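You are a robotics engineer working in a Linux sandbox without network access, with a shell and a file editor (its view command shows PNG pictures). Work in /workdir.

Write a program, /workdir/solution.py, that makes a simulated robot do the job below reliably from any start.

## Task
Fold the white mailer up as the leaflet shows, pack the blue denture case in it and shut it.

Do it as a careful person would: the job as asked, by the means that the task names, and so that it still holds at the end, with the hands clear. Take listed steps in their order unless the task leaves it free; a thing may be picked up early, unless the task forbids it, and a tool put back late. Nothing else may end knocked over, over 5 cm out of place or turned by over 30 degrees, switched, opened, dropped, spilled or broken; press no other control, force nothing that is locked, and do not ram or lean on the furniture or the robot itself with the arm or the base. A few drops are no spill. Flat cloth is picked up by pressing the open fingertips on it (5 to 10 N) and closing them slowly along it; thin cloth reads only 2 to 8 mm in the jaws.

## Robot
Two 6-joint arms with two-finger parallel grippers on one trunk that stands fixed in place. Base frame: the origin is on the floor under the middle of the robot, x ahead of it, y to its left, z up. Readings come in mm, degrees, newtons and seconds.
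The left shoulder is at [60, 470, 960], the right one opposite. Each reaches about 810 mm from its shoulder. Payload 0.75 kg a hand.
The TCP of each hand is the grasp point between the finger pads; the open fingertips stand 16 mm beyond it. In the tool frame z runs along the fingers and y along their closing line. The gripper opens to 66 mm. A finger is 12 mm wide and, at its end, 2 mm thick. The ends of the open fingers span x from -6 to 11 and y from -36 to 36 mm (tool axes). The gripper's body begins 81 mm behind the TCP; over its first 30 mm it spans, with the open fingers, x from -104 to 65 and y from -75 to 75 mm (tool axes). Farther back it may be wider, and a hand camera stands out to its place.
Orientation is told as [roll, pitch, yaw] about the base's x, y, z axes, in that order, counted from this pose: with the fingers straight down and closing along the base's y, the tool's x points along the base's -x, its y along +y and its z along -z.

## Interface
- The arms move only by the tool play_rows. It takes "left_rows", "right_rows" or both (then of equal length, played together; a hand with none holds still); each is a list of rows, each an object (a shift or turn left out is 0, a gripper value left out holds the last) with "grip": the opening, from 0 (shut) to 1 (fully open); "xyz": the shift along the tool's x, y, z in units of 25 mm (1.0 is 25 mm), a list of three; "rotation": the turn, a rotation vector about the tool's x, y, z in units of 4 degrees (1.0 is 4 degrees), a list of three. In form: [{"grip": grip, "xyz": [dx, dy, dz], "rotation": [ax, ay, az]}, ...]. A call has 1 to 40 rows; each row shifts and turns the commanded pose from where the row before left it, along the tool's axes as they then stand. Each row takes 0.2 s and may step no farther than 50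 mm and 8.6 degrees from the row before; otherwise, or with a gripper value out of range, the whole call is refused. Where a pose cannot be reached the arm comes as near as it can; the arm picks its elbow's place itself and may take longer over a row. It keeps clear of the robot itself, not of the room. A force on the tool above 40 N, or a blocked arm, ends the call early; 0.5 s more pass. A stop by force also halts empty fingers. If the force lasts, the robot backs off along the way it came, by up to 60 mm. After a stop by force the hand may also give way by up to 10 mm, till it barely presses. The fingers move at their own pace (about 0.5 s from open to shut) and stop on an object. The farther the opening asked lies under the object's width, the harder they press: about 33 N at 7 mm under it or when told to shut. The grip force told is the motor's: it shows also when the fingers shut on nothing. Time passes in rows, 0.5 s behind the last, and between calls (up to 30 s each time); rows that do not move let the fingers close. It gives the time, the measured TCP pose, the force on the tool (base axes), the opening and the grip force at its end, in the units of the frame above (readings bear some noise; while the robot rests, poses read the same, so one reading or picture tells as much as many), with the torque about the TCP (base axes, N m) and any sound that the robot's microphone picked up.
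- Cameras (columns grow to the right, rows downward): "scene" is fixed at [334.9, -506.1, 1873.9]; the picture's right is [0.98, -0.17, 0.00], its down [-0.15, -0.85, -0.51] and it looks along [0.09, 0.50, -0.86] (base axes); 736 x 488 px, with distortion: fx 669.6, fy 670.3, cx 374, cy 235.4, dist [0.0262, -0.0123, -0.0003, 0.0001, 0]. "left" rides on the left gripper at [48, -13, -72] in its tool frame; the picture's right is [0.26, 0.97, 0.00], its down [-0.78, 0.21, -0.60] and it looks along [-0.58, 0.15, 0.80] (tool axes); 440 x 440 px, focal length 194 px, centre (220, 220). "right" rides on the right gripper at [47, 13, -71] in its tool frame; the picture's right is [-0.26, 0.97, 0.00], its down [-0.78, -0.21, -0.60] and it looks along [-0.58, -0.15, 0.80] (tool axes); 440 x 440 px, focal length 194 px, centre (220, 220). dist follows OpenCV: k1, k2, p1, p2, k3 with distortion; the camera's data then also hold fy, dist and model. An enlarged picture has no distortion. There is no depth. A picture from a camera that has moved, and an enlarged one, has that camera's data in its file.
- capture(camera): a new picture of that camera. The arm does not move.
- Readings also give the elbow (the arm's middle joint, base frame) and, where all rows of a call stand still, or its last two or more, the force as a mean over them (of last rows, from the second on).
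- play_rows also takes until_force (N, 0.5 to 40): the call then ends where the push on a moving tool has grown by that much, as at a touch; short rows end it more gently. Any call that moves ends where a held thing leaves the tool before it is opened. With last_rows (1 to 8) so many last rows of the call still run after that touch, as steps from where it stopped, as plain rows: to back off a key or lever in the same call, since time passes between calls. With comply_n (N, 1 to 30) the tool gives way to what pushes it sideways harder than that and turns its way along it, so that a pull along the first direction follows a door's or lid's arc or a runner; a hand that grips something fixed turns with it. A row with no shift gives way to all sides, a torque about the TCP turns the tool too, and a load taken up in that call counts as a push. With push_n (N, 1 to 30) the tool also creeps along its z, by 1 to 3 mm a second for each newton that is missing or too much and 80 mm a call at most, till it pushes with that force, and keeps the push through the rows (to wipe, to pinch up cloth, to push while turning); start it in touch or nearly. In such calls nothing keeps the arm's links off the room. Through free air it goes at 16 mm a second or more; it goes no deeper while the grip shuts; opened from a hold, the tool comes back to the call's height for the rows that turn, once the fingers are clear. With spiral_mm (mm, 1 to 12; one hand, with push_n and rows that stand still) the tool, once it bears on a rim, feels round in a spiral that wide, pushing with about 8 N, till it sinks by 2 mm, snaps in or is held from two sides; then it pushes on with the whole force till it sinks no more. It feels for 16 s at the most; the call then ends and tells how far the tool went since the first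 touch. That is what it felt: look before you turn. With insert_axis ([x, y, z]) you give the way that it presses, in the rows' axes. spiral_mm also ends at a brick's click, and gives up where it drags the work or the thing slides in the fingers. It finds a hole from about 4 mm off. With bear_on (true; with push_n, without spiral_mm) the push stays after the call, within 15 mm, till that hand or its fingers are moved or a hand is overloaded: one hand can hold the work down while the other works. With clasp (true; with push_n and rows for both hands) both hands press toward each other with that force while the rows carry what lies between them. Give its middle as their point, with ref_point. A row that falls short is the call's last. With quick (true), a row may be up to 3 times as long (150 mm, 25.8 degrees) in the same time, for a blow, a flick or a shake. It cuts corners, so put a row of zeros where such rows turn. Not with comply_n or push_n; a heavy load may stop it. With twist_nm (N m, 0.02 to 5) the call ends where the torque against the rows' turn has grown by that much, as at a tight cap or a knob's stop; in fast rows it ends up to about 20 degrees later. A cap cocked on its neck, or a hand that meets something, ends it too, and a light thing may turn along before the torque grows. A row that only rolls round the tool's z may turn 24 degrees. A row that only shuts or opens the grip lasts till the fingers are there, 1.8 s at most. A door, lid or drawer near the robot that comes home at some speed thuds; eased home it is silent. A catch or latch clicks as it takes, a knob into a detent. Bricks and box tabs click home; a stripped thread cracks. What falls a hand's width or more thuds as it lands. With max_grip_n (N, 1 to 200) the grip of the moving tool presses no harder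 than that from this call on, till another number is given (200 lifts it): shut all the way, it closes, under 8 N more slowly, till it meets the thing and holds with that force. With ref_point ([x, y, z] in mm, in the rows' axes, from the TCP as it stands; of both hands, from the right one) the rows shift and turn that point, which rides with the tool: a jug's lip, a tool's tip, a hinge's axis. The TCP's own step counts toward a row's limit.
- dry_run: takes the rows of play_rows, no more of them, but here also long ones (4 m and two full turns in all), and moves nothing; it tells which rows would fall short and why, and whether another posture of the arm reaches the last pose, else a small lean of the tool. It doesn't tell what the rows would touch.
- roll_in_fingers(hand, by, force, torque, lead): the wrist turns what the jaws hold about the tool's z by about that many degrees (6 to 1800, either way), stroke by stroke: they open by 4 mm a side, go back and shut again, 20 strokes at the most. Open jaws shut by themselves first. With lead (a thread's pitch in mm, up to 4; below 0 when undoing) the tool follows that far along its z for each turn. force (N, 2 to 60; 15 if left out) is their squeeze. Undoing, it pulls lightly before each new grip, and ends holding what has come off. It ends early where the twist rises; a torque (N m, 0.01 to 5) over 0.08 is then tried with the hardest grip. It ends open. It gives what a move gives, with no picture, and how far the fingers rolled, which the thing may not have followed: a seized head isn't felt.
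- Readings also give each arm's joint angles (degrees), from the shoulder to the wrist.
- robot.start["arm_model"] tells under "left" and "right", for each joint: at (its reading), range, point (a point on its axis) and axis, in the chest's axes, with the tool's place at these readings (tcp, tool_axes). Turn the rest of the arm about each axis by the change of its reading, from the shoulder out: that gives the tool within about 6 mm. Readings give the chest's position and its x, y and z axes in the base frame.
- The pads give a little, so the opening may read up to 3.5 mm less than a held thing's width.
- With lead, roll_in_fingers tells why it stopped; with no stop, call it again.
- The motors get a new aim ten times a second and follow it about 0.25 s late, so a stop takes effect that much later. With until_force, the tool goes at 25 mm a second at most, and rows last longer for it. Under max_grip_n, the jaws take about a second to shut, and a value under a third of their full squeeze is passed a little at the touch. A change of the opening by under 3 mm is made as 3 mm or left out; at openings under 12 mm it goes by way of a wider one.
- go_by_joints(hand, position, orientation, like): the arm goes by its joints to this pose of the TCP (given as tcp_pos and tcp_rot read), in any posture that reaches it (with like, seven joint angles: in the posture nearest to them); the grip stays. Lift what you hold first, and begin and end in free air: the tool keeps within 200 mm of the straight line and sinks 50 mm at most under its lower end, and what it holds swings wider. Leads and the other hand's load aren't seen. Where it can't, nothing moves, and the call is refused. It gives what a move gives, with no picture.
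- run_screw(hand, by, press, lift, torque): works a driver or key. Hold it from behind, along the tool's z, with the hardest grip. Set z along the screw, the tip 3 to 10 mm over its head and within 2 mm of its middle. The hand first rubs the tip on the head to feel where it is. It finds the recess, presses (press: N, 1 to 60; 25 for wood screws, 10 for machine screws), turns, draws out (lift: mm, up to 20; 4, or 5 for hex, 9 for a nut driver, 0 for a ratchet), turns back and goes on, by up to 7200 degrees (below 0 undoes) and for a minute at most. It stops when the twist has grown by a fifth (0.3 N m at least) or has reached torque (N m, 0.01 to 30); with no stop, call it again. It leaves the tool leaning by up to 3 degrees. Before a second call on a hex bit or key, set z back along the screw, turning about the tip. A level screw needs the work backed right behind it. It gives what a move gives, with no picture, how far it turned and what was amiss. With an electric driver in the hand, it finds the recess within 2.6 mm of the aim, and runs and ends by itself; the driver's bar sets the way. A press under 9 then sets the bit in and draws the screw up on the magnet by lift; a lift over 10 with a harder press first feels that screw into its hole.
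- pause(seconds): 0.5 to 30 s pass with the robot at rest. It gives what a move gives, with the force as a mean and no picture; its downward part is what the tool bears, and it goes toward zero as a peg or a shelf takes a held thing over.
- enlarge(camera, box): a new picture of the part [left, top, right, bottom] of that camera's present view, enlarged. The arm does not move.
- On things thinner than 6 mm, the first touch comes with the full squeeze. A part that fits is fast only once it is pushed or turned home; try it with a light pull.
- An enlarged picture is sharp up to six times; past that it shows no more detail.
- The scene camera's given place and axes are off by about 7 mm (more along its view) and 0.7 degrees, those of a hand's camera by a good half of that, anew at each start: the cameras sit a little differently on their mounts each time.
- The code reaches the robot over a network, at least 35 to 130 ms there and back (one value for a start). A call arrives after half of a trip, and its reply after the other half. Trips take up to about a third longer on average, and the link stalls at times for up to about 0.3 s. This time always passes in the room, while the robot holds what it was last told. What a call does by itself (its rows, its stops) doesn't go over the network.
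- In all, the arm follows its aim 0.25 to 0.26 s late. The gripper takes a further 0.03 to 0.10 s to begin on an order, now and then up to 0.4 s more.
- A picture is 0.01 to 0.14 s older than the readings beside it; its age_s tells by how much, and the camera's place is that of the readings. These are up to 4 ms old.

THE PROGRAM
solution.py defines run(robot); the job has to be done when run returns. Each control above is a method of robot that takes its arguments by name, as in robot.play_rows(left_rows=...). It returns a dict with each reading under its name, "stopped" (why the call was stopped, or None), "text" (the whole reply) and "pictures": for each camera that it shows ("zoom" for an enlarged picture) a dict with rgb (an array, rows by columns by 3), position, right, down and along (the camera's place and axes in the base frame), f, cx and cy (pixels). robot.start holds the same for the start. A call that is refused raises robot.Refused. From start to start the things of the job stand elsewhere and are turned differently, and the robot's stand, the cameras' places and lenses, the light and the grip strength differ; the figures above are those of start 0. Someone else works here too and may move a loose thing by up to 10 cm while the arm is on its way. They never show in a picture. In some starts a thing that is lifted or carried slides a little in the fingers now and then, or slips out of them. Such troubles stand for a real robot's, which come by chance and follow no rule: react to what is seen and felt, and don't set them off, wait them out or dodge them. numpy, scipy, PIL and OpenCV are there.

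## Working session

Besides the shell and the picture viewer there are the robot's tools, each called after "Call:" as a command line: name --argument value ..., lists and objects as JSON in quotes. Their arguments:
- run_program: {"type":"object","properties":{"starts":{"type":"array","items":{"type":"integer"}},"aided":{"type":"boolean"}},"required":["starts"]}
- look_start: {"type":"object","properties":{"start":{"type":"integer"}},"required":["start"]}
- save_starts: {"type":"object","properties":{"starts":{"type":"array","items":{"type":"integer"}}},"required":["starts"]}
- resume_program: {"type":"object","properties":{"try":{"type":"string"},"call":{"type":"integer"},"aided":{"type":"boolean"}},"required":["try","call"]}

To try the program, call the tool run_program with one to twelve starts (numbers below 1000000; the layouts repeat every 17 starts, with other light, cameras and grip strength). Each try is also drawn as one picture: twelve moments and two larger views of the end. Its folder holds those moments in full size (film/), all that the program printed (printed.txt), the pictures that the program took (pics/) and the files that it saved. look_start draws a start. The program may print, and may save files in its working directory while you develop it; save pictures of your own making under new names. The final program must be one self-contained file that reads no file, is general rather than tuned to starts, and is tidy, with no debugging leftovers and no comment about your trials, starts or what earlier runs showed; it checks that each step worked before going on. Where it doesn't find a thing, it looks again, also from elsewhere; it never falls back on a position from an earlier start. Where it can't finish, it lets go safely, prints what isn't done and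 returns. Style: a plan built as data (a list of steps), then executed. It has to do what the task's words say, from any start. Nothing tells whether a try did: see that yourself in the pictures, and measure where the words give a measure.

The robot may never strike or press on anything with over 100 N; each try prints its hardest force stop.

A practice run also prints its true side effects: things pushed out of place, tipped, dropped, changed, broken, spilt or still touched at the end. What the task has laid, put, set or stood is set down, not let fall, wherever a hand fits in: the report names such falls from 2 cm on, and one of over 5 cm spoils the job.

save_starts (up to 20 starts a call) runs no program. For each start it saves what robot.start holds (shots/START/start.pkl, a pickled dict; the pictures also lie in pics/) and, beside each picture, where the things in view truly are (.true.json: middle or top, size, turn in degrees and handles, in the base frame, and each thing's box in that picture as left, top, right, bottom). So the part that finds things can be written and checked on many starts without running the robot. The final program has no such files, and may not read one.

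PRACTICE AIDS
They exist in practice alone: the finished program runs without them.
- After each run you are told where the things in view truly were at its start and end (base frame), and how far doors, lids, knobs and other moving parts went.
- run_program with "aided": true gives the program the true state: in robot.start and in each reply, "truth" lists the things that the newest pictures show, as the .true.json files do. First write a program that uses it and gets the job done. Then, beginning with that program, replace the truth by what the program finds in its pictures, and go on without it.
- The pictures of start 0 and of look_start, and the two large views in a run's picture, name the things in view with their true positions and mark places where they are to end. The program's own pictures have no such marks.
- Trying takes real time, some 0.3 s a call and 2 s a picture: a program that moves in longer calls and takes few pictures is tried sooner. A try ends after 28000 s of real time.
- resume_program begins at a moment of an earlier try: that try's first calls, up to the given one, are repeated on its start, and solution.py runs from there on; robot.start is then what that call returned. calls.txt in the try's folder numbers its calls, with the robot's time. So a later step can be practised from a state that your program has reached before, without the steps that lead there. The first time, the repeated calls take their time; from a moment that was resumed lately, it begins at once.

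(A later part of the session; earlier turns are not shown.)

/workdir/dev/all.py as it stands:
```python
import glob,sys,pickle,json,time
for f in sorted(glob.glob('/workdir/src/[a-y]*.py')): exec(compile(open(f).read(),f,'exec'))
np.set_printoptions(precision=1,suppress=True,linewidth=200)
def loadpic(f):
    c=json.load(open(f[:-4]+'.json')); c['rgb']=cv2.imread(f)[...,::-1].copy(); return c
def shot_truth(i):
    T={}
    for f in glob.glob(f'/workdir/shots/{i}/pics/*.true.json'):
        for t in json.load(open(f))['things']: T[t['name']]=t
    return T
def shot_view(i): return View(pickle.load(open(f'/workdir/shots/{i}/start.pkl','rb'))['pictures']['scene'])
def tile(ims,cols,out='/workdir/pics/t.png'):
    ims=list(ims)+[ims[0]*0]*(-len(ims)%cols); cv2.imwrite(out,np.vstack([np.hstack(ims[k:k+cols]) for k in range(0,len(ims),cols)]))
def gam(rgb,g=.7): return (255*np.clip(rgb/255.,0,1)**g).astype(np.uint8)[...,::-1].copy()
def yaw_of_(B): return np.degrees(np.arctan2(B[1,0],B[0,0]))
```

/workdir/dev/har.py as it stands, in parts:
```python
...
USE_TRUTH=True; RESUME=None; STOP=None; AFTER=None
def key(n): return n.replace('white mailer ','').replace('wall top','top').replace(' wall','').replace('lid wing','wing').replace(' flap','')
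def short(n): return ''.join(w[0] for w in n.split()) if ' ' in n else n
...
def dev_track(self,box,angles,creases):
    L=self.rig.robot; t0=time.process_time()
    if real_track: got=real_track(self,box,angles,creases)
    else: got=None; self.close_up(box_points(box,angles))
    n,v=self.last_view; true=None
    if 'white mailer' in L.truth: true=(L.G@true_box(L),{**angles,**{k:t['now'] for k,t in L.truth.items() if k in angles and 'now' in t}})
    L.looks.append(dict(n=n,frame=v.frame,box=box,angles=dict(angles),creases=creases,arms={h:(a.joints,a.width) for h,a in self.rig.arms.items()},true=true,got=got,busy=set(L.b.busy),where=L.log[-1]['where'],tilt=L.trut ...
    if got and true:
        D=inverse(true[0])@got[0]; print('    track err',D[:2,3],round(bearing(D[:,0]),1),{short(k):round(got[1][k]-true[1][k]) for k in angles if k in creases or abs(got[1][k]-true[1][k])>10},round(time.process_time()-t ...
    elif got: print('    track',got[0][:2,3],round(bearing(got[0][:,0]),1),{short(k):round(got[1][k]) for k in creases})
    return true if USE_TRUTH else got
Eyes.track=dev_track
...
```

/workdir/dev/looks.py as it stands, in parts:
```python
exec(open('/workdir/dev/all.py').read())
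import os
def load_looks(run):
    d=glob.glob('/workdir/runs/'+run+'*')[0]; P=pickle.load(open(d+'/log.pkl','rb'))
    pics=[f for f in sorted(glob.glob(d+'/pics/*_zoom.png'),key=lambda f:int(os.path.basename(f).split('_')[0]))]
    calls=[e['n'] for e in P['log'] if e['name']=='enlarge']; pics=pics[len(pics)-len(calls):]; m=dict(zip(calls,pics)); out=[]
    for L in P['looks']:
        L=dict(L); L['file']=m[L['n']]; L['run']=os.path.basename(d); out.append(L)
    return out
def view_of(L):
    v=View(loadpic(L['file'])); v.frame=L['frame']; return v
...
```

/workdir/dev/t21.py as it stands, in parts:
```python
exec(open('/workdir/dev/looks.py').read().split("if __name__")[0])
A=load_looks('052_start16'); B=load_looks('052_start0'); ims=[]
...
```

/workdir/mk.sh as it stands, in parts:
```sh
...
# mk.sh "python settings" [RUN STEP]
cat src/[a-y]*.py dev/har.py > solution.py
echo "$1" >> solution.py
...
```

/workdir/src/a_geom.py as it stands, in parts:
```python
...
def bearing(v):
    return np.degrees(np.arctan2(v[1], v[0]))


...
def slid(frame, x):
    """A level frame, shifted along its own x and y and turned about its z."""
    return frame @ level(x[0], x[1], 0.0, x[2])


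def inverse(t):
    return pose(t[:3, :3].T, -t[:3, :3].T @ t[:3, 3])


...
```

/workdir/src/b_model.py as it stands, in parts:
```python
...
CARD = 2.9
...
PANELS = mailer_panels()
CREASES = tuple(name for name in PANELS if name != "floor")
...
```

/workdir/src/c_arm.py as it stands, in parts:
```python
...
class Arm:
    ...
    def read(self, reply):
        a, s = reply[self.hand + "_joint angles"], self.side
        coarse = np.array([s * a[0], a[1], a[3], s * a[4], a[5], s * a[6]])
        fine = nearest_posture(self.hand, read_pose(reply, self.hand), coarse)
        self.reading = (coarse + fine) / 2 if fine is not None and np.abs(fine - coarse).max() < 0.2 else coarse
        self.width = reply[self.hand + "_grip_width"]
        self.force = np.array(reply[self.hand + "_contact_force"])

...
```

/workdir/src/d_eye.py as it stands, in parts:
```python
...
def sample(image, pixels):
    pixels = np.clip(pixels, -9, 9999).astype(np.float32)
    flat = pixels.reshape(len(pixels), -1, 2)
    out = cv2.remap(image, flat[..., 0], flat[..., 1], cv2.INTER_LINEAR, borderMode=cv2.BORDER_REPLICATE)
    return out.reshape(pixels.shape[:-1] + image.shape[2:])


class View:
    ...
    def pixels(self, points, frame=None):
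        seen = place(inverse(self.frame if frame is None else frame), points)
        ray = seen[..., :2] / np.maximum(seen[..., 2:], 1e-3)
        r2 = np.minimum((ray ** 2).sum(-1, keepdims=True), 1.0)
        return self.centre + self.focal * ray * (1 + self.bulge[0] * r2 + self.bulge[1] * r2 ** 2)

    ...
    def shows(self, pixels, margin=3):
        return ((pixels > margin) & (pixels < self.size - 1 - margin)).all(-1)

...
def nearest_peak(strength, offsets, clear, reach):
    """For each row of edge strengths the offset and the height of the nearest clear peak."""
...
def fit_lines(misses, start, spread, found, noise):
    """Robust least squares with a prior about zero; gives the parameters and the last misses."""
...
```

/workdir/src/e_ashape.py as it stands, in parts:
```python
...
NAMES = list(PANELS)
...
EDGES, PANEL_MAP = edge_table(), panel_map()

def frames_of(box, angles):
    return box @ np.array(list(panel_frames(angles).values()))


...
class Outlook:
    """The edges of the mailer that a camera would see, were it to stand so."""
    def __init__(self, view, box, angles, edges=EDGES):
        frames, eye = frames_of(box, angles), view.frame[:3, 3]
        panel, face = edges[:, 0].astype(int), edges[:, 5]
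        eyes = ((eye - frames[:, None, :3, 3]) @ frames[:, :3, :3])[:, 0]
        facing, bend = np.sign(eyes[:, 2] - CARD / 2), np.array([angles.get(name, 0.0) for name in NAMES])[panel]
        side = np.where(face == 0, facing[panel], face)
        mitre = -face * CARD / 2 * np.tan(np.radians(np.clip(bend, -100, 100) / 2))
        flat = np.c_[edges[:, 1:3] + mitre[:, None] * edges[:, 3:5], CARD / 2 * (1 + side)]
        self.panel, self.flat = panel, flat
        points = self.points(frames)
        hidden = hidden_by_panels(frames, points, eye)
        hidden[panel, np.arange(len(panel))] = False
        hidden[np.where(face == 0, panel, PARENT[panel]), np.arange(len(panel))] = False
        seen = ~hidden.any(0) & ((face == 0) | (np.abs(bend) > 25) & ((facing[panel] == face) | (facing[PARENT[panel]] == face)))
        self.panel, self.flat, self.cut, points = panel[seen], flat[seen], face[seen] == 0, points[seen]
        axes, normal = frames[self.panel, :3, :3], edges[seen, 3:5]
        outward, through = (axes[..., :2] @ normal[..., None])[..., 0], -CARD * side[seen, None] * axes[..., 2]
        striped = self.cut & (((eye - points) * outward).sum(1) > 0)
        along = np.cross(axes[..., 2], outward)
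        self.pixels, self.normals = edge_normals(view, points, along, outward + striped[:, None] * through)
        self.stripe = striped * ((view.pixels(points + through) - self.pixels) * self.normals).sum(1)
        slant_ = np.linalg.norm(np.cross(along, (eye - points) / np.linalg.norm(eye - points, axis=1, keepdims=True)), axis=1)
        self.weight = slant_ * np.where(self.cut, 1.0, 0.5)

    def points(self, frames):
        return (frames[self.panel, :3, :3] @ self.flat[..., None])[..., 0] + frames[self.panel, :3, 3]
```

View /workdir/pics/t.png

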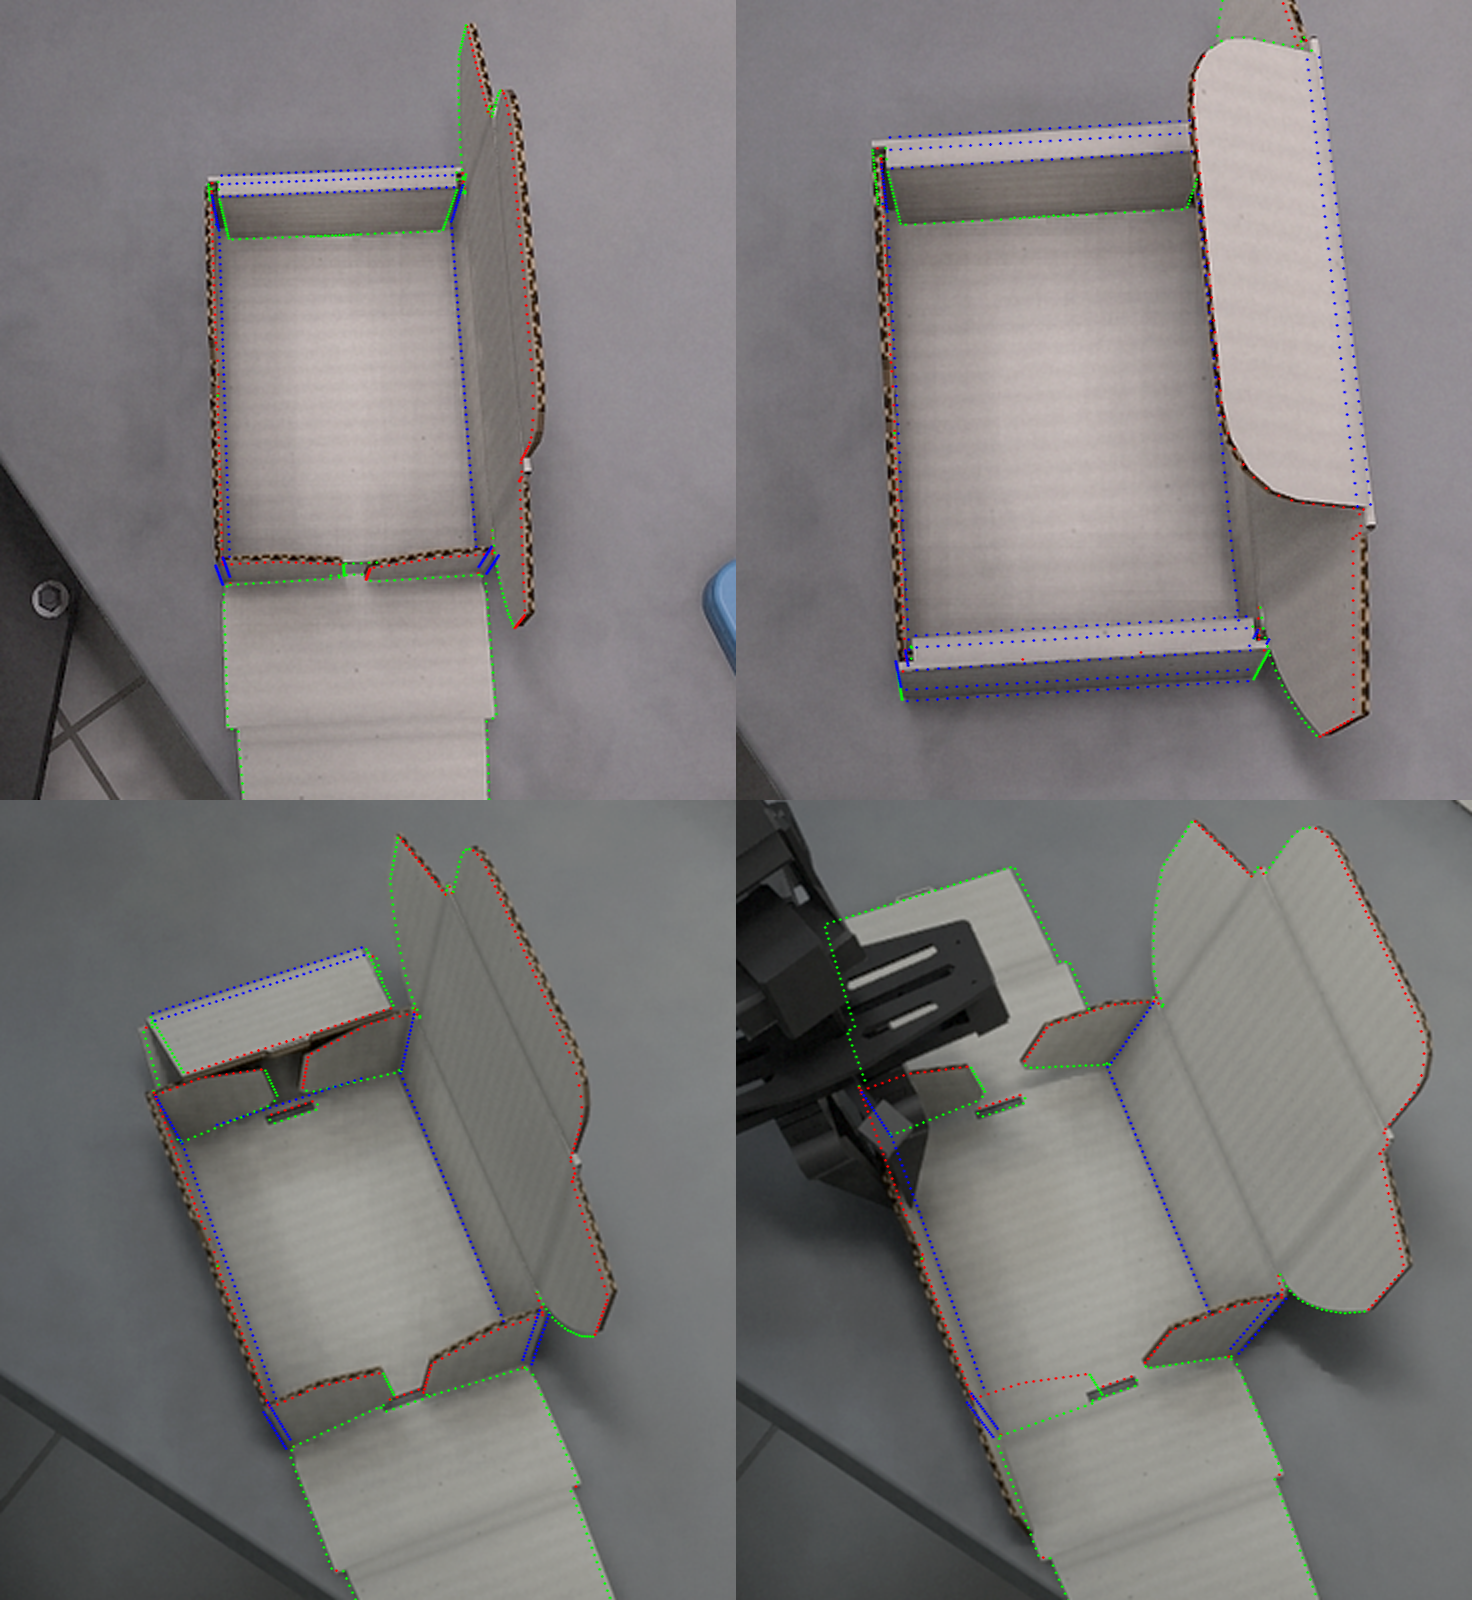

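```bash
cd /workdir && export OMP_NUM_THREADS=1 && python3 - <<'P'
s=open('src/e_ashape.py').read()
s=s.replace('''        mitre = -face * CARD / 2 * np.tan(np.radians(np.clip(bend, -100, 100) / 2))
        flat = np.c_[edges[:, 1:3] + mitre[:, None] * edges[:, 3:5], CARD / 2 * (1 + side)]
''','''        half = np.radians(bend / 2) * np.abs(face)
        flat = np.c_[edges[:, 1:3] - (side * np.sin(half) * CARD / 2)[:, None] * edges[:, 3:5],
                     CARD / 2 * (1 + side * np.cos(half))]
''')
s+='''

class Likeness:
    """How well a picture of the scene bears out one state of the mailer or another."""

    def __init__(self, view):
        self.view = view
        self.scale = view.focal[0] / 1300.0
        rgb = cv2.GaussianBlur(view.rgb, (0, 0), 0.7)
        white = np.percentile(view.grey, 95)
        light = np.log(rgb + 0.1 * white)
        self.layers = np.dstack([light[..., 2], light[..., 0], cv2.GaussianBlur(light[..., 0] - light[..., 2], (0, 0), 1.0)])
        size = int(5 * self.scale) * 2 + 1
        disc = cv2.getStructuringElement(cv2.MORPH_ELLIPSE, (size, size))
        dark = (view.grey < 0.27 * white).astype(np.uint8)
        dark = cv2.morphologyEx(cv2.morphologyEx(dark, cv2.MORPH_OPEN, disc), cv2.MORPH_CLOSE, disc, iterations=2)
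        self.clear = 1.0 - cv2.dilate(dark, np.ones((3, 3), np.uint8)).astype(np.float32)

    def strengths(self, outlook, offsets):
        """How plainly an edge shows at each of some offsets from each of the outlook's points, and their weights."""
        def across(shift):
            return sample(self.layers, outlook.pixels[:, None] + (offsets + shift)[..., None] * outlook.normals[:, None])

        step, middle = across(-1.0) - across(1.0), outlook.stripe[:, None] / 2
        striped = outlook.stripe[:, None] > 1.2
        brown = across(middle)[..., 2] - (across(-2.5)[..., 2] + across(2 * middle + 2.5)[..., 2]) / 2
        plain = np.where(outlook.cut[:, None], np.maximum(step[..., 1], -0.6 * step[..., 1]), np.abs(step[..., 1])) / 0.08
        strength = np.where(striped, 0.5 * np.clip(step[..., 0] / 0.2, 0, 3) + 0.6 * np.clip(brown / 0.06, 0, 2), plain)
        inside = outlook.pixels - 2 * outlook.normals
        return strength, outlook.weight * self.view.shows(outlook.pixels) * sample(self.clear, inside), striped[:, 0]

    def score(self, box, angles, slack=1.0, edges=EDGES):
        """The length of edge that shows where it should, less what is missing; and the whole length in view."""
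        offsets = np.arange(-2 * slack, 2 * slack + 0.1, 1.0)
        strength, weight, striped = self.strengths(Outlook(self.view, box, angles, edges), offsets)
        found = (np.minimum(strength, 1.0) * np.exp(-0.5 * (offsets / (1.5 * slack)) ** 2)).max(1)
        weight = weight * (1 + striped)
        return weight @ (found - 0.4), weight.sum()

    def refine(self, box, angles, spread, reaches):
        """Fits the mailer's place and creases to the edges near by; spread tells how sure each is beforehand."""
        def state(x):
            return slid(box, x[:3]), {name: angles[name] + change for name, change in zip(CREASES, x[3:])}

        x = np.zeros(len(spread))
        for reach in reaches:
            outlook, offsets = Outlook(self.view, *state(x)), np.arange(-reach - 1, reach + 1.01, 0.5)
            strength, weight, _ = self.strengths(outlook, offsets)
            shift, height = nearest_peak(strength, offsets, 1.0, reach)
            goal = (outlook.pixels * outlook.normals).sum(1) + shift
            x, _ = fit_lines(lambda p: (self.view.pixels(outlook.points(frames_of(*state(p)))) * outlook.normals).sum(1) - goal,
                             x, spread, weight * np.clip(height, 0, 1) * (height > 0.3), max(0.7, reach / 4))
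        return state(x)
'''
open('src/e_ashape.py','w').write(s)
s=open('dev/looks.py').read()
s=s.replace('''        L=dict(L); L['file']''','''        L=dict(L); T={}
        for e in P['log']:
            if e['n']<=L['n']:
                for t in e['reply'].get('truth',[]):
                    if 'now' in t: T[key(t['name'])]=t['now']
        if L['true']: L['true']=(L['true'][0],{k:T.get(k,L['angles'][k]) for k in CREASES})
        L['file']''').replace("import os\n","import os\ndef key(n): return n.replace('white mailer ','').replace('wall top','top').replace(' wall','').replace('lid wing','wing').replace(' flap','')\ndef short(n): return ''.join(w[0] for w in n.split()) if ' ' in n else n\n")
open('dev/looks.py','w').write(s)
s=open('dev/har.py').read()
s=s.replace("return true if USE_TRUTH else got","r=true if USE_TRUTH else got\n    return r[0],dict(r[1])")
open('dev/har.py','w').write(s)
P
cat > dev/t22.py <<'P'
exec(open('/workdir/dev/looks.py').read().split("if __name__")[0])
rng=np.random.default_rng(0)
for run in ('052_start16','052_start0'):
  A=load_looks(run); last=None
  for i,L in enumerate(A):
    if i and A[i-1]['n']==L['n']-1: continue
    v=view_of(L); t=time.time(); K=Likeness(v); B,a=L['true']; s0=K.score(B,a)
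    B1=slid(B,rng.normal(0,(3,3,1.5))); a1={k:x+rng.normal(0,2) for k,x in a.items()}
    b2,a2=K.refine(B1,a1,np.r_[8,8,4,[3.]*16],(10,6,4,2,2)); D=inverse(B)@b2; s=K.score(b2,a2)
    print(i,L['where'][5:],f'{s0[0]:.0f}/{s0[1]:.0f} -> {s[0]:.0f}/{s[1]:.0f}',D[:2,3],round(bearing(D[:,0]),1),{short(k):round(a2[k]-a[k]) for k in a if abs(a2[k]-a[k])>3.5},round(time.time()-t,2))
P
python3 dev/t22.py | cut -c1-150
```

```text
0 case_is_clear 340/567 -> 339/566 [-0.2 -0.1] 0.0 {'lw': -4} 0.07
1 case_is_clear 339/567 -> 339/566 [-0.1 -0.1] -0.0 {} 0.08
2 overhangs 339/567 -> 339/566 [ 0.1 -0.1] -0.0 {} 0.07
3 confirm 339/567 -> 337/566 [-0.  -0.1] 0.0 {} 0.07
4 overhangs 267/554 -> 362/603 [0.5 1.1] 0.6 {} 0.07
5 confirm 268/564 -> 360/600 [0.3 1.2] 0.7 {} 0.07
6 overhangs 303/534 -> 353/589 [0.5 1.1] 0.0 {} 0.07
7 check 354/590 -> 354/590 [ 0.  -0.2] 0.0 {} 0.07
8 confirm 336/561 -> 335/560 [-0.1 -0.1] -0.0 {} 0.07
9 check 348/641 -> 362/644 [ 0.  -0.3] 0.5 {} 0.07
11 confirm 317/575 -> 331/580 [ 0.1 -0.3] 0.5 {} 0.07
12 raise_back 296/509 -> 283/504 [-0.2  0. ] 0.1 {'lfe': 6, 'lw': -4} 0.07
13 check 378/751 -> 375/761 [-0.2 -0.3] 0.1 {'lfe': -6} 0.07
15 confirm 373/747 -> 402/746 [-0.  -0.5] 0.2 {} 0.07
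16 check 372/701 -> 188/694 [-1.1 -0.3] -0.2 {'back': 6, 'rw': -6} 0.07
18 confirm 322/617 -> 307/622 [-1.  -0.2] -0.1 {'rw': -7} 0.08
19 carry_to_work 290/583 -> 309/587 [-0.5 -0.6] -0.0 {} 0.07
20 is_at_work 343/702 -> 390/721 [-0.  -0.2] 0.6 {} 0.07
22 confirm 302/628 -> 331/641 [ 0.  -0.1] 0.6 {'lt': -4, 'li': 4} 0.08
23 fold_ears 336/628 -> 352/632 [-0.8 -0.6] 0.3 {} 0.07
24 fold_ears 358/677 -> 381/679 [ 0.1 -0.7] 0.2 {} 0.08
25 check 409/769 -> 430/771 [-0.1 -0.3] 0.1 {'rt': -6} 0.08
27 confirm 396/748 -> 404/749 [ 0.  -0.3] 0.1 {} 0.08
28 fold_ears 342/666 -> 373/668 [ 0.2 -0.3] 0.3 {} 0.08
29 fold_ears 343/682 -> 305/682 [-0.5 -1. ] 0.6 {'rt': -5} 0.08
30 check 433/795 -> 350/804 [-0.4 -0.5] 0.2 {'front': -7} 0.08
32 confirm 393/728 -> 413/730 [-0.5 -0.5] 0.2 {} 0.08
33 fold_side 286/586 -> 316/589 [ 0.1 -1.1] 0.6 {} 0.08
34 check 342/657 -> 132/717 [-0.6  2.5] -0.1 {} 0.08
36 confirm 345/657 -> 347/659 [-0.3 -0.5] -0.1 {} 0.08
37 fold_side 278/579 -> 302/583 [-0.8 -0.3] 0.7 {} 0.08
38 check 221/546 -> 216/546 [ 1.8 -2.2] 0.7 {'rt': 5} 0.08
40 confirm 202/490 -> 185/528 [-4.  -0.7] 0.7 {'lt': -4} 0.08
41 fold_tuck 236/547 -> 121/595 [-3.7 -0.7] 0.7 {'li': 4, 'rw': -4} 0.08
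42 confirm 236/547 -> 276/592 [-0.4 -2. ] 0.7 {'rfe': 5, 'rbe': -4} 0.08
43 fold_tuck 208/538 -> 200/537 [ 3.8 -0.6] 0.9 {} 0.08
44 check 276/570 -> 230/650 [ 2.4 -1. ] 0.2 {'li': 4, 'lfe': 4, 'rw': -5} 0.08
46 case_in_box 274/570 -> 273/580 [ 0.2 -0.1] 0.2 {'lw': -4} 0.08
47 is_packed 275/570 -> 277/606 [ 0.1 -0.7] 0.2 {} 0.08
48 case_in_box 278/570 -> 141/639 [ 2.4 -0.1] -0.3 {'lbe': 4, 'lw': -4, 'rfe': 5} 0.08
49 is_packed 278/570 -> 242/562 [0.1 2.2] -0.2 {'lw': -4} 0.08
50 case_in_box 264/552 -> -16/533 [ 6.2 -2.1] -1.9 {} 0.08
51 is_packed 259/552 -> 231/620 [-0.8 -0.9] 0.0 {} 0.08
52 case_in_box 239/540 -> 41/641 [-0.2  0.6] 0.3 {} 0.08
53 is_packed 238/540 -> 189/543 [0. 0.] 0.4 {'lw': 4} 0.08
54 pack_case 257/534 -> 204/522 [ 0.2 -0.1] 0.1 {'rw': -4} 0.08
55 case_in_box 263/538 -> 264/539 [ 0.1 -0. ] 0.1 {} 0.08
56 confirm 260/538 -> 228/611 [ 0.1 -3.6] 0.1 {'lt': 4} 0.08
57 case_in_box 266/545 -> 270/561 [ 0.3 -0.5] 0.4 {} 0.08
58 case_in_box 264/545 -> -9/632 [-3.   0.5] 3.5 {'ro': 4, 'rbe': -5} 0.08
59 case_in_box 264/545 -> 260/549 [ 0.3 -0.6] 0.4 {'lfe': -5} 0.08
0 case_is_clear 415/694 -> 415/695 [0.  0.2] 0.1 {} 0.08
1 overhangs 415/694 -> 416/695 [ 0. -0.] 0.0 {} 0.08
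2 confirm 415/694 -> 416/695 [ 0.1 -0.1] -0.0 {} 0.08
3 overhangs 376/641 -> 385/643 [0.6 0.5] -0.1 {} 0.08
4 check 389/650 -> 395/659 [ 0.1 -0.3] -0.0 {'tuck': 4, 'rt': -5} 0.07
5 confirm 383/639 -> 381/637 [ 0.2 -0. ] 0.0 {'lfe': -4, 'rt': 4} 0.07
6 check 296/495 -> 299/504 [ 0.4 -0.3] 0.2 {'lbe': 5, 'lw': 4} 0.08
8 confirm 269/453 -> 275/461 [ 0.2 -0.2] 0.2 {} 0.08
9 raise_back 281/493 -> 297/499 [-0.5 -0.4] 0.2 {} 0.08
10 check 292/503 -> 303/525 [ 0.2 -0.3] -0.1 {'rbe': -4} 0.08
12 confirm 257/454 -> 254/443 [ 0.1 -0.6] -0.1 {} 0.08
13 check 378/728 -> 373/713 [-0.1 -0.5] 0.3 {} 0.08
15 confirm 313/631 -> 307/617 [-0.1 -0.6] 0.2 {} 0.08
16 carry_to_work 279/599 -> 288/595 [-0.2 -0.6] 0.5 {'rbe': -6} 0.08
17 is_at_work 367/707 -> 326/717 [-0.  -0.4] 0.5 {'lw': 5} 0.08
19 confirm 296/579 -> 300/590 [-0.3 -0.4] 0.6 {} 0.08
20 fold_ears 300/569 -> 300/600 [-0.1 -0.9] 0.2 {'rbe': 4} 0.08
21 fold_ears 331/609 -> 281/643 [-0.3 -0.8] 0.3 {'tuck': 4, 'ri': 4} 0.08
22 check 424/780 -> 428/781 [-0.4 -0.7] 0.4 {'rt': -4} 0.08
24 confirm 412/762 -> 419/767 [-0.2 -0.7] 0.4 {'lt': 4} 0.08
25 fold_ears 371/686 -> 368/686 [-0.6 -0.7] 0.2 {'lt': 4} 0.08
26 fold_ears 370/692 -> 393/717 [ 0.4 -0.5] 0.5 {'lt': -4} 0.08
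27 check 407/786 -> 263/786 [ 0.2 -0.2] 0.7 {} 0.08
29 confirm 368/713 -> 409/733 [ 0.3 -0.2] 0.7 {} 0.08
30 fold_side 359/699 -> 362/699 [ 0.2 -1. ] 0.2 {'li': 4} 0.08
31 check 429/840 -> 434/849 [-0.4 -0.5] 0.7 {'lid': -4, 'rfe': -5} 0.08
32 confirm 359/717 -> 360/728 [-0.3 -0.6] 0.7 {'front': -4} 0.08
33 fold_side 385/743 -> 381/740 [-0.  -0.7] 0.3 {} 0.08
34 check 453/846 -> 450/849 [-0.2 -0.6] -0.2 {} 0.08
35 confirm 386/725 -> 385/726 [-0.2 -0.7] -0.1 {'lo': 4, 'rt': 4} 0.08
36 fold_side 385/737 -> 362/712 [-0.3 -0.6] 0.4 {} 0.08
37 check 464/854 -> 462/856 [-0.  -1.1] -0.1 {} 0.08
```

```bash
cd /workdir && export OMP_NUM_THREADS=1 && cat >> src/e_ashape.py <<'P'

    def places(self, box, angles, far, turned, step):
        """The likeliest places of the mailer within some distance and turn, by the run of the picture's lines."""
        down, right = np.gradient(cv2.GaussianBlur(self.layers[..., 0], (0, 0), 1.2))
        lines = (right + 1j * down) ** 2 / (right ** 2 + down ** 2 + 0.0004) * self.clear
        lines = cv2.GaussianBlur(np.dstack([lines.real, lines.imag]).astype(np.float32), (0, 0), 0.5 * step * self.scale)
        shifts = np.stack(np.meshgrid(*[np.arange(-far, far + 0.1, step)] * 2), -1).reshape(-1, 2)
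        found = []
        for yaw in np.arange(-turned, turned + 0.1, 0.6 * step):
            at = slid(box, (0, 0, yaw))
            outlook = Outlook(self.view, at, angles, EDGES[::4])
            points, run = outlook.points(frames_of(at, angles)), (outlook.normals @ (1, 1j)) ** 2
            moves = np.array([self.view.pixels(points + way) - outlook.pixels for way in box[:3, :2].T])
            seen = sample(lines, outlook.pixels + np.tensordot(shifts, moves, 1))
            score = (seen[..., 0] * run.real + seen[..., 1] * run.imag) @ outlook.weight
            found += [(score[k], *shifts[k], yaw) for k in np.argsort(-score)[:12]]
        chosen = []
        for _, *x in sorted(found, reverse=True):
            if all(np.abs(np.subtract(x, other)).max() > 1.5 * step for other in chosen):
                chosen.append(x)
        return [slid(box, x) for x in chosen[:4]]

    def scan(self, box, angles, name, wide):
        """The likeliest angle of one crease; the narrow top of a side wall bends along with the inner wall."""
        names = [name.replace("inner", "top"), name] if name.endswith("inner") else [name]
        step = {"back": 1.5, "lid": 1.5}.get(name, 3.0) / len(names)
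        changes = np.arange(-30.0, 125.0, step) - angles[name] if wide else np.arange(-5, 6) * step
        options = [{**angles, **{n: angles[n] + change for n in names}} for change in changes]
        edges = EDGES[np.isin(EDGES[:, 0], moved_by(names[0]))][::2]
        scores = [self.score(box, option, 1.5, edges)[0] for option in options]
        return options[np.argmax(scores - (0.02 if wide else 0.2) * np.abs(changes))]

    def fit(self, box, angles, creases, far=12.0, turned=6.0, step=2.5):
        """The state that fits best, with some creases sought over their whole range; and the share of it that shows."""
        spread, fits = np.r_[4.0, 4.0, 2.0, [3.0] * len(CREASES)], []
        for at in self.places(box, angles, far, turned, step):
            fits.append(self.refine(at, angles, spread, (4, 2)))
        box, angles = max(fits, key=lambda fit: self.score(*fit)[0])
        for _ in range(2):
            for name in CREASES:
                if not name.endswith("top"):
                    angles = self.scan(box, angles, name, name in creases)
            box, angles = self.refine(box, angles, spread, (3, 2, 2))
        score, length = self.score(box, angles)
        return box, angles, score / (length + 60)
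P
python3 - <<'P'
s=open('/workdir/src/e_ashape.py').read()
s=s.replace('''def frames_of(''','''def moved_by(crease):
    """The numbers of the panels that swing about a crease."""
    return [NAMES.index(crease)] + [k for name in CREASES if PANELS[name][0] == crease for k in moved_by(name)]


def frames_of(''')
open('/workdir/src/e_ashape.py','w').write(s)
P
cat > dev/t23.py <<'P'
exec(open('/workdir/dev/looks.py').read().split("if __name__")[0])
rng=np.random.default_rng(0)
for run in sys.argv[1:]:
  A=load_looks(run); errs=[]
  for i,L in enumerate(A):
    if i and A[i-1]['n']==L['n']-1 and not L['creases']: continue
    v=view_of(L); t=time.time(); K=Likeness(v); B,a=L['true']; s0=K.score(B,a)
    B1=slid(B,rng.normal(0,(4,4,2))); a1={k:x+rng.normal(0,3) for k,x in a.items()}
    for k in L['creases']: a1[k]=rng.choice([0.,88.])
    b2,a2,q=K.fit(B1,a1,L['creases']); D=inverse(B)@b2; s=K.score(b2,a2); errs.append([*D[:2,3],bearing(D[:,0]),time.time()-t,q])
    bad={short(k):round(a2[k]-a[k]) for k in a if abs(a2[k]-a[k])>(3 if k in L['creases'] else 7)}
    if bad or np.abs(errs[-1][:3]).max()>1.5 or s[0]<.9*s0[0]: print(i,L['where'][5:],[short(k) for k in L['creases']],f'{s0[0]:.0f}/{s0[1]:.0f} -> {s[0]:.0f}/{s[1]:.0f}',D[:2,3],round(bearing(D[:,0]),1),bad)
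  e=np.array(errs); print(run,len(e),'mean',e.mean(0).round(2).tolist(),'sd',e.std(0).round(2).tolist(),'minq',e[:,4].min())
P
python3 dev/t23.py 052_start16 > /tmp/a.txt & python3 dev/t23.py 052_start0 > /tmp/b.txt; wait; cat /tmp/a.txt /tmp/b.txt | cut -c1-170
```

```text
11 confirm [] 317/575 -> 332/581 [ 0.2 -0.2] 0.5 {'lt': 8}
12 raise_back [] 296/509 -> 295/510 [-0.1 -0.2] 0.1 {'lt': -8}
15 confirm [] 373/747 -> 402/743 [-0.  -0.2] 0.2 {'ri': -10}
19 carry_to_work [] 290/583 -> 288/582 [0.1 0.9] 0.6 {'ro': -7, 'rbe': 8}
21 check ['lbe', 'lfe'] 344/704 -> 402/711 [ 0.1 -0.2] 0.6 {'li': -8}
24 fold_ears ['front', 'back'] 358/677 -> 380/677 [ 0.2 -0.6] 0.2 {'ri': -11}
31 check ['lo', 'lt', 'li'] 431/794 -> 460/826 [-0.5 -0.4] 0.2 {'lt': 24, 'li': 24}
34 check ['lo', 'lt', 'li'] 342/657 -> 330/718 [-1.1  2. ] -1.0 {'lo': 9, 'lt': -117, 'li': -45}
35 check ['ro', 'rt', 'ri'] 343/657 -> 241/612 [4.3 0.4] -0.3 {'lfe': -9, 'lbe': -9, 'ro': 89, 'rt': 92, 'ri': 92}
36 confirm [] 345/657 -> 363/676 [-0.3 -0.9] 0.1 {'lfe': -18}
37 fold_side [] 278/579 -> 283/605 [-3.9 -0.4] 0.7 {'lfe': -11, 'lbe': -9}
38 check ['ro', 'rt', 'ri'] 221/546 -> 252/604 [0.6 1.5] 1.7 {'rt': -101, 'ri': -90, 'rfe': 13}
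39 check ['tuck'] 223/546 -> 258/669 [-0.5 -0.6] 0.7 {'tuck': 6, 'lbe': -16, 'ro': 9}
4 check ['front'] 389/650 -> 394/657 [ 0.2 -0.3] -0.0 {'front': 3}
11 check ['back'] 289/501 -> 298/515 [ 0.1 -0.2] -0.1 {'lt': 8}
14 is_at_work ['front', 'back'] 371/716 -> 352/706 [-0.1 -0.8] 0.1 {'ri': -8}
15 confirm [] 313/631 -> 312/628 [ 0.  -0.8] 0.1 {'rt': -9}
17 is_at_work ['front', 'back'] 367/707 -> 355/773 [-0.2 -3.5] 1.6 {'front': 4, 'lbe': -8, 'lw': -7}
19 confirm [] 296/579 -> 317/621 [-0.1 -0.4] 0.5 {'rfe': 9}
28 check ['lo', 'lt', 'li'] 407/785 -> 429/809 [ 0.2 -0.5] 0.8 {'lo': 32, 'lt': -24, 'li': -24}
31 check ['lo', 'lt', 'li'] 429/840 -> 413/848 [-0.4 -1. ] 1.0 {'lo': 6, 'lt': 48, 'li': -62}
34 check ['lo', 'lt', 'li'] 453/846 -> 447/858 [-0.3 -0.8] -0.1 {'lo': 24, 'lt': -39, 'li': 17}
35 confirm [] 386/725 -> 389/731 [-0.3 -0.9] 0.0 {'lo': 10}
37 check ['lo', 'lt', 'li'] 464/854 -> 449/847 [-0.4 -1.3] 0.1 {'lo': 13, 'lt': -32, 'li': 22}
052_start0 38 mean [-0.03, -0.55, 0.29, 0.56, 0.5] sd [0.29, 0.64, 0.35, 0.11, 0.03] minq 0.42634953090963446Traceback (most recent call last):
  File "/workdir/dev/t23.py", line 10, in <module>
    b2,a2,q=K.fit(B1,a1,L['creases']); D=inverse(B)@b2; s=K.score(b2,a2); errs.append([*D[:2,3],bearing(D[:,0]),time.time()-t,q])
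            ~~~~~^^^^^^^^^^^^^^^^^^^^
  File "/workdir/src/e_ashape.py", line 173, in fit
    angles = self.scan(box, angles, name, name in creases)
  File "/workdir/src/e_ashape.py", line 161, in scan
    scores = [self.score(box, option, 1.5, edges)[0] for option in options]
              ~~~~~~~~~~^^^^^^^^^^^^^^^^^^^^^^^^^
  File "/workdir/src/e_ashape.py", line 113, in score
    strength, weight, striped = self.strengths(Outlook(self.view, box, angles, edges), offsets)
                                ~~~~~~~~~~~~~~^^^^^^^^^^^^^^^^^^^^^^^^^^^^^^^^^^^^^^^^^^^^^^^^^
  File "/workdir/src/e_ashape.py", line 102, in strengths
    step, middle = across(-1.0) - across(1.0), outlook.stripe[:, None] / 2
                   ~~~~~~^^^^^^
  File "/workdir/src/e_ashape.py", line 100, in across
    return sample(self.layers, outlook.pixels[:, None] + (offsets + shift)[..., None] * outlook.normals[:, None])
  File "/workdir/src/d_eye.py", line 11, in sample
    flat = pixels.reshape(len(pixels), -1, 2)
ValueError: cannot reshape array of size 0 into shape (0,newaxis,2)
```

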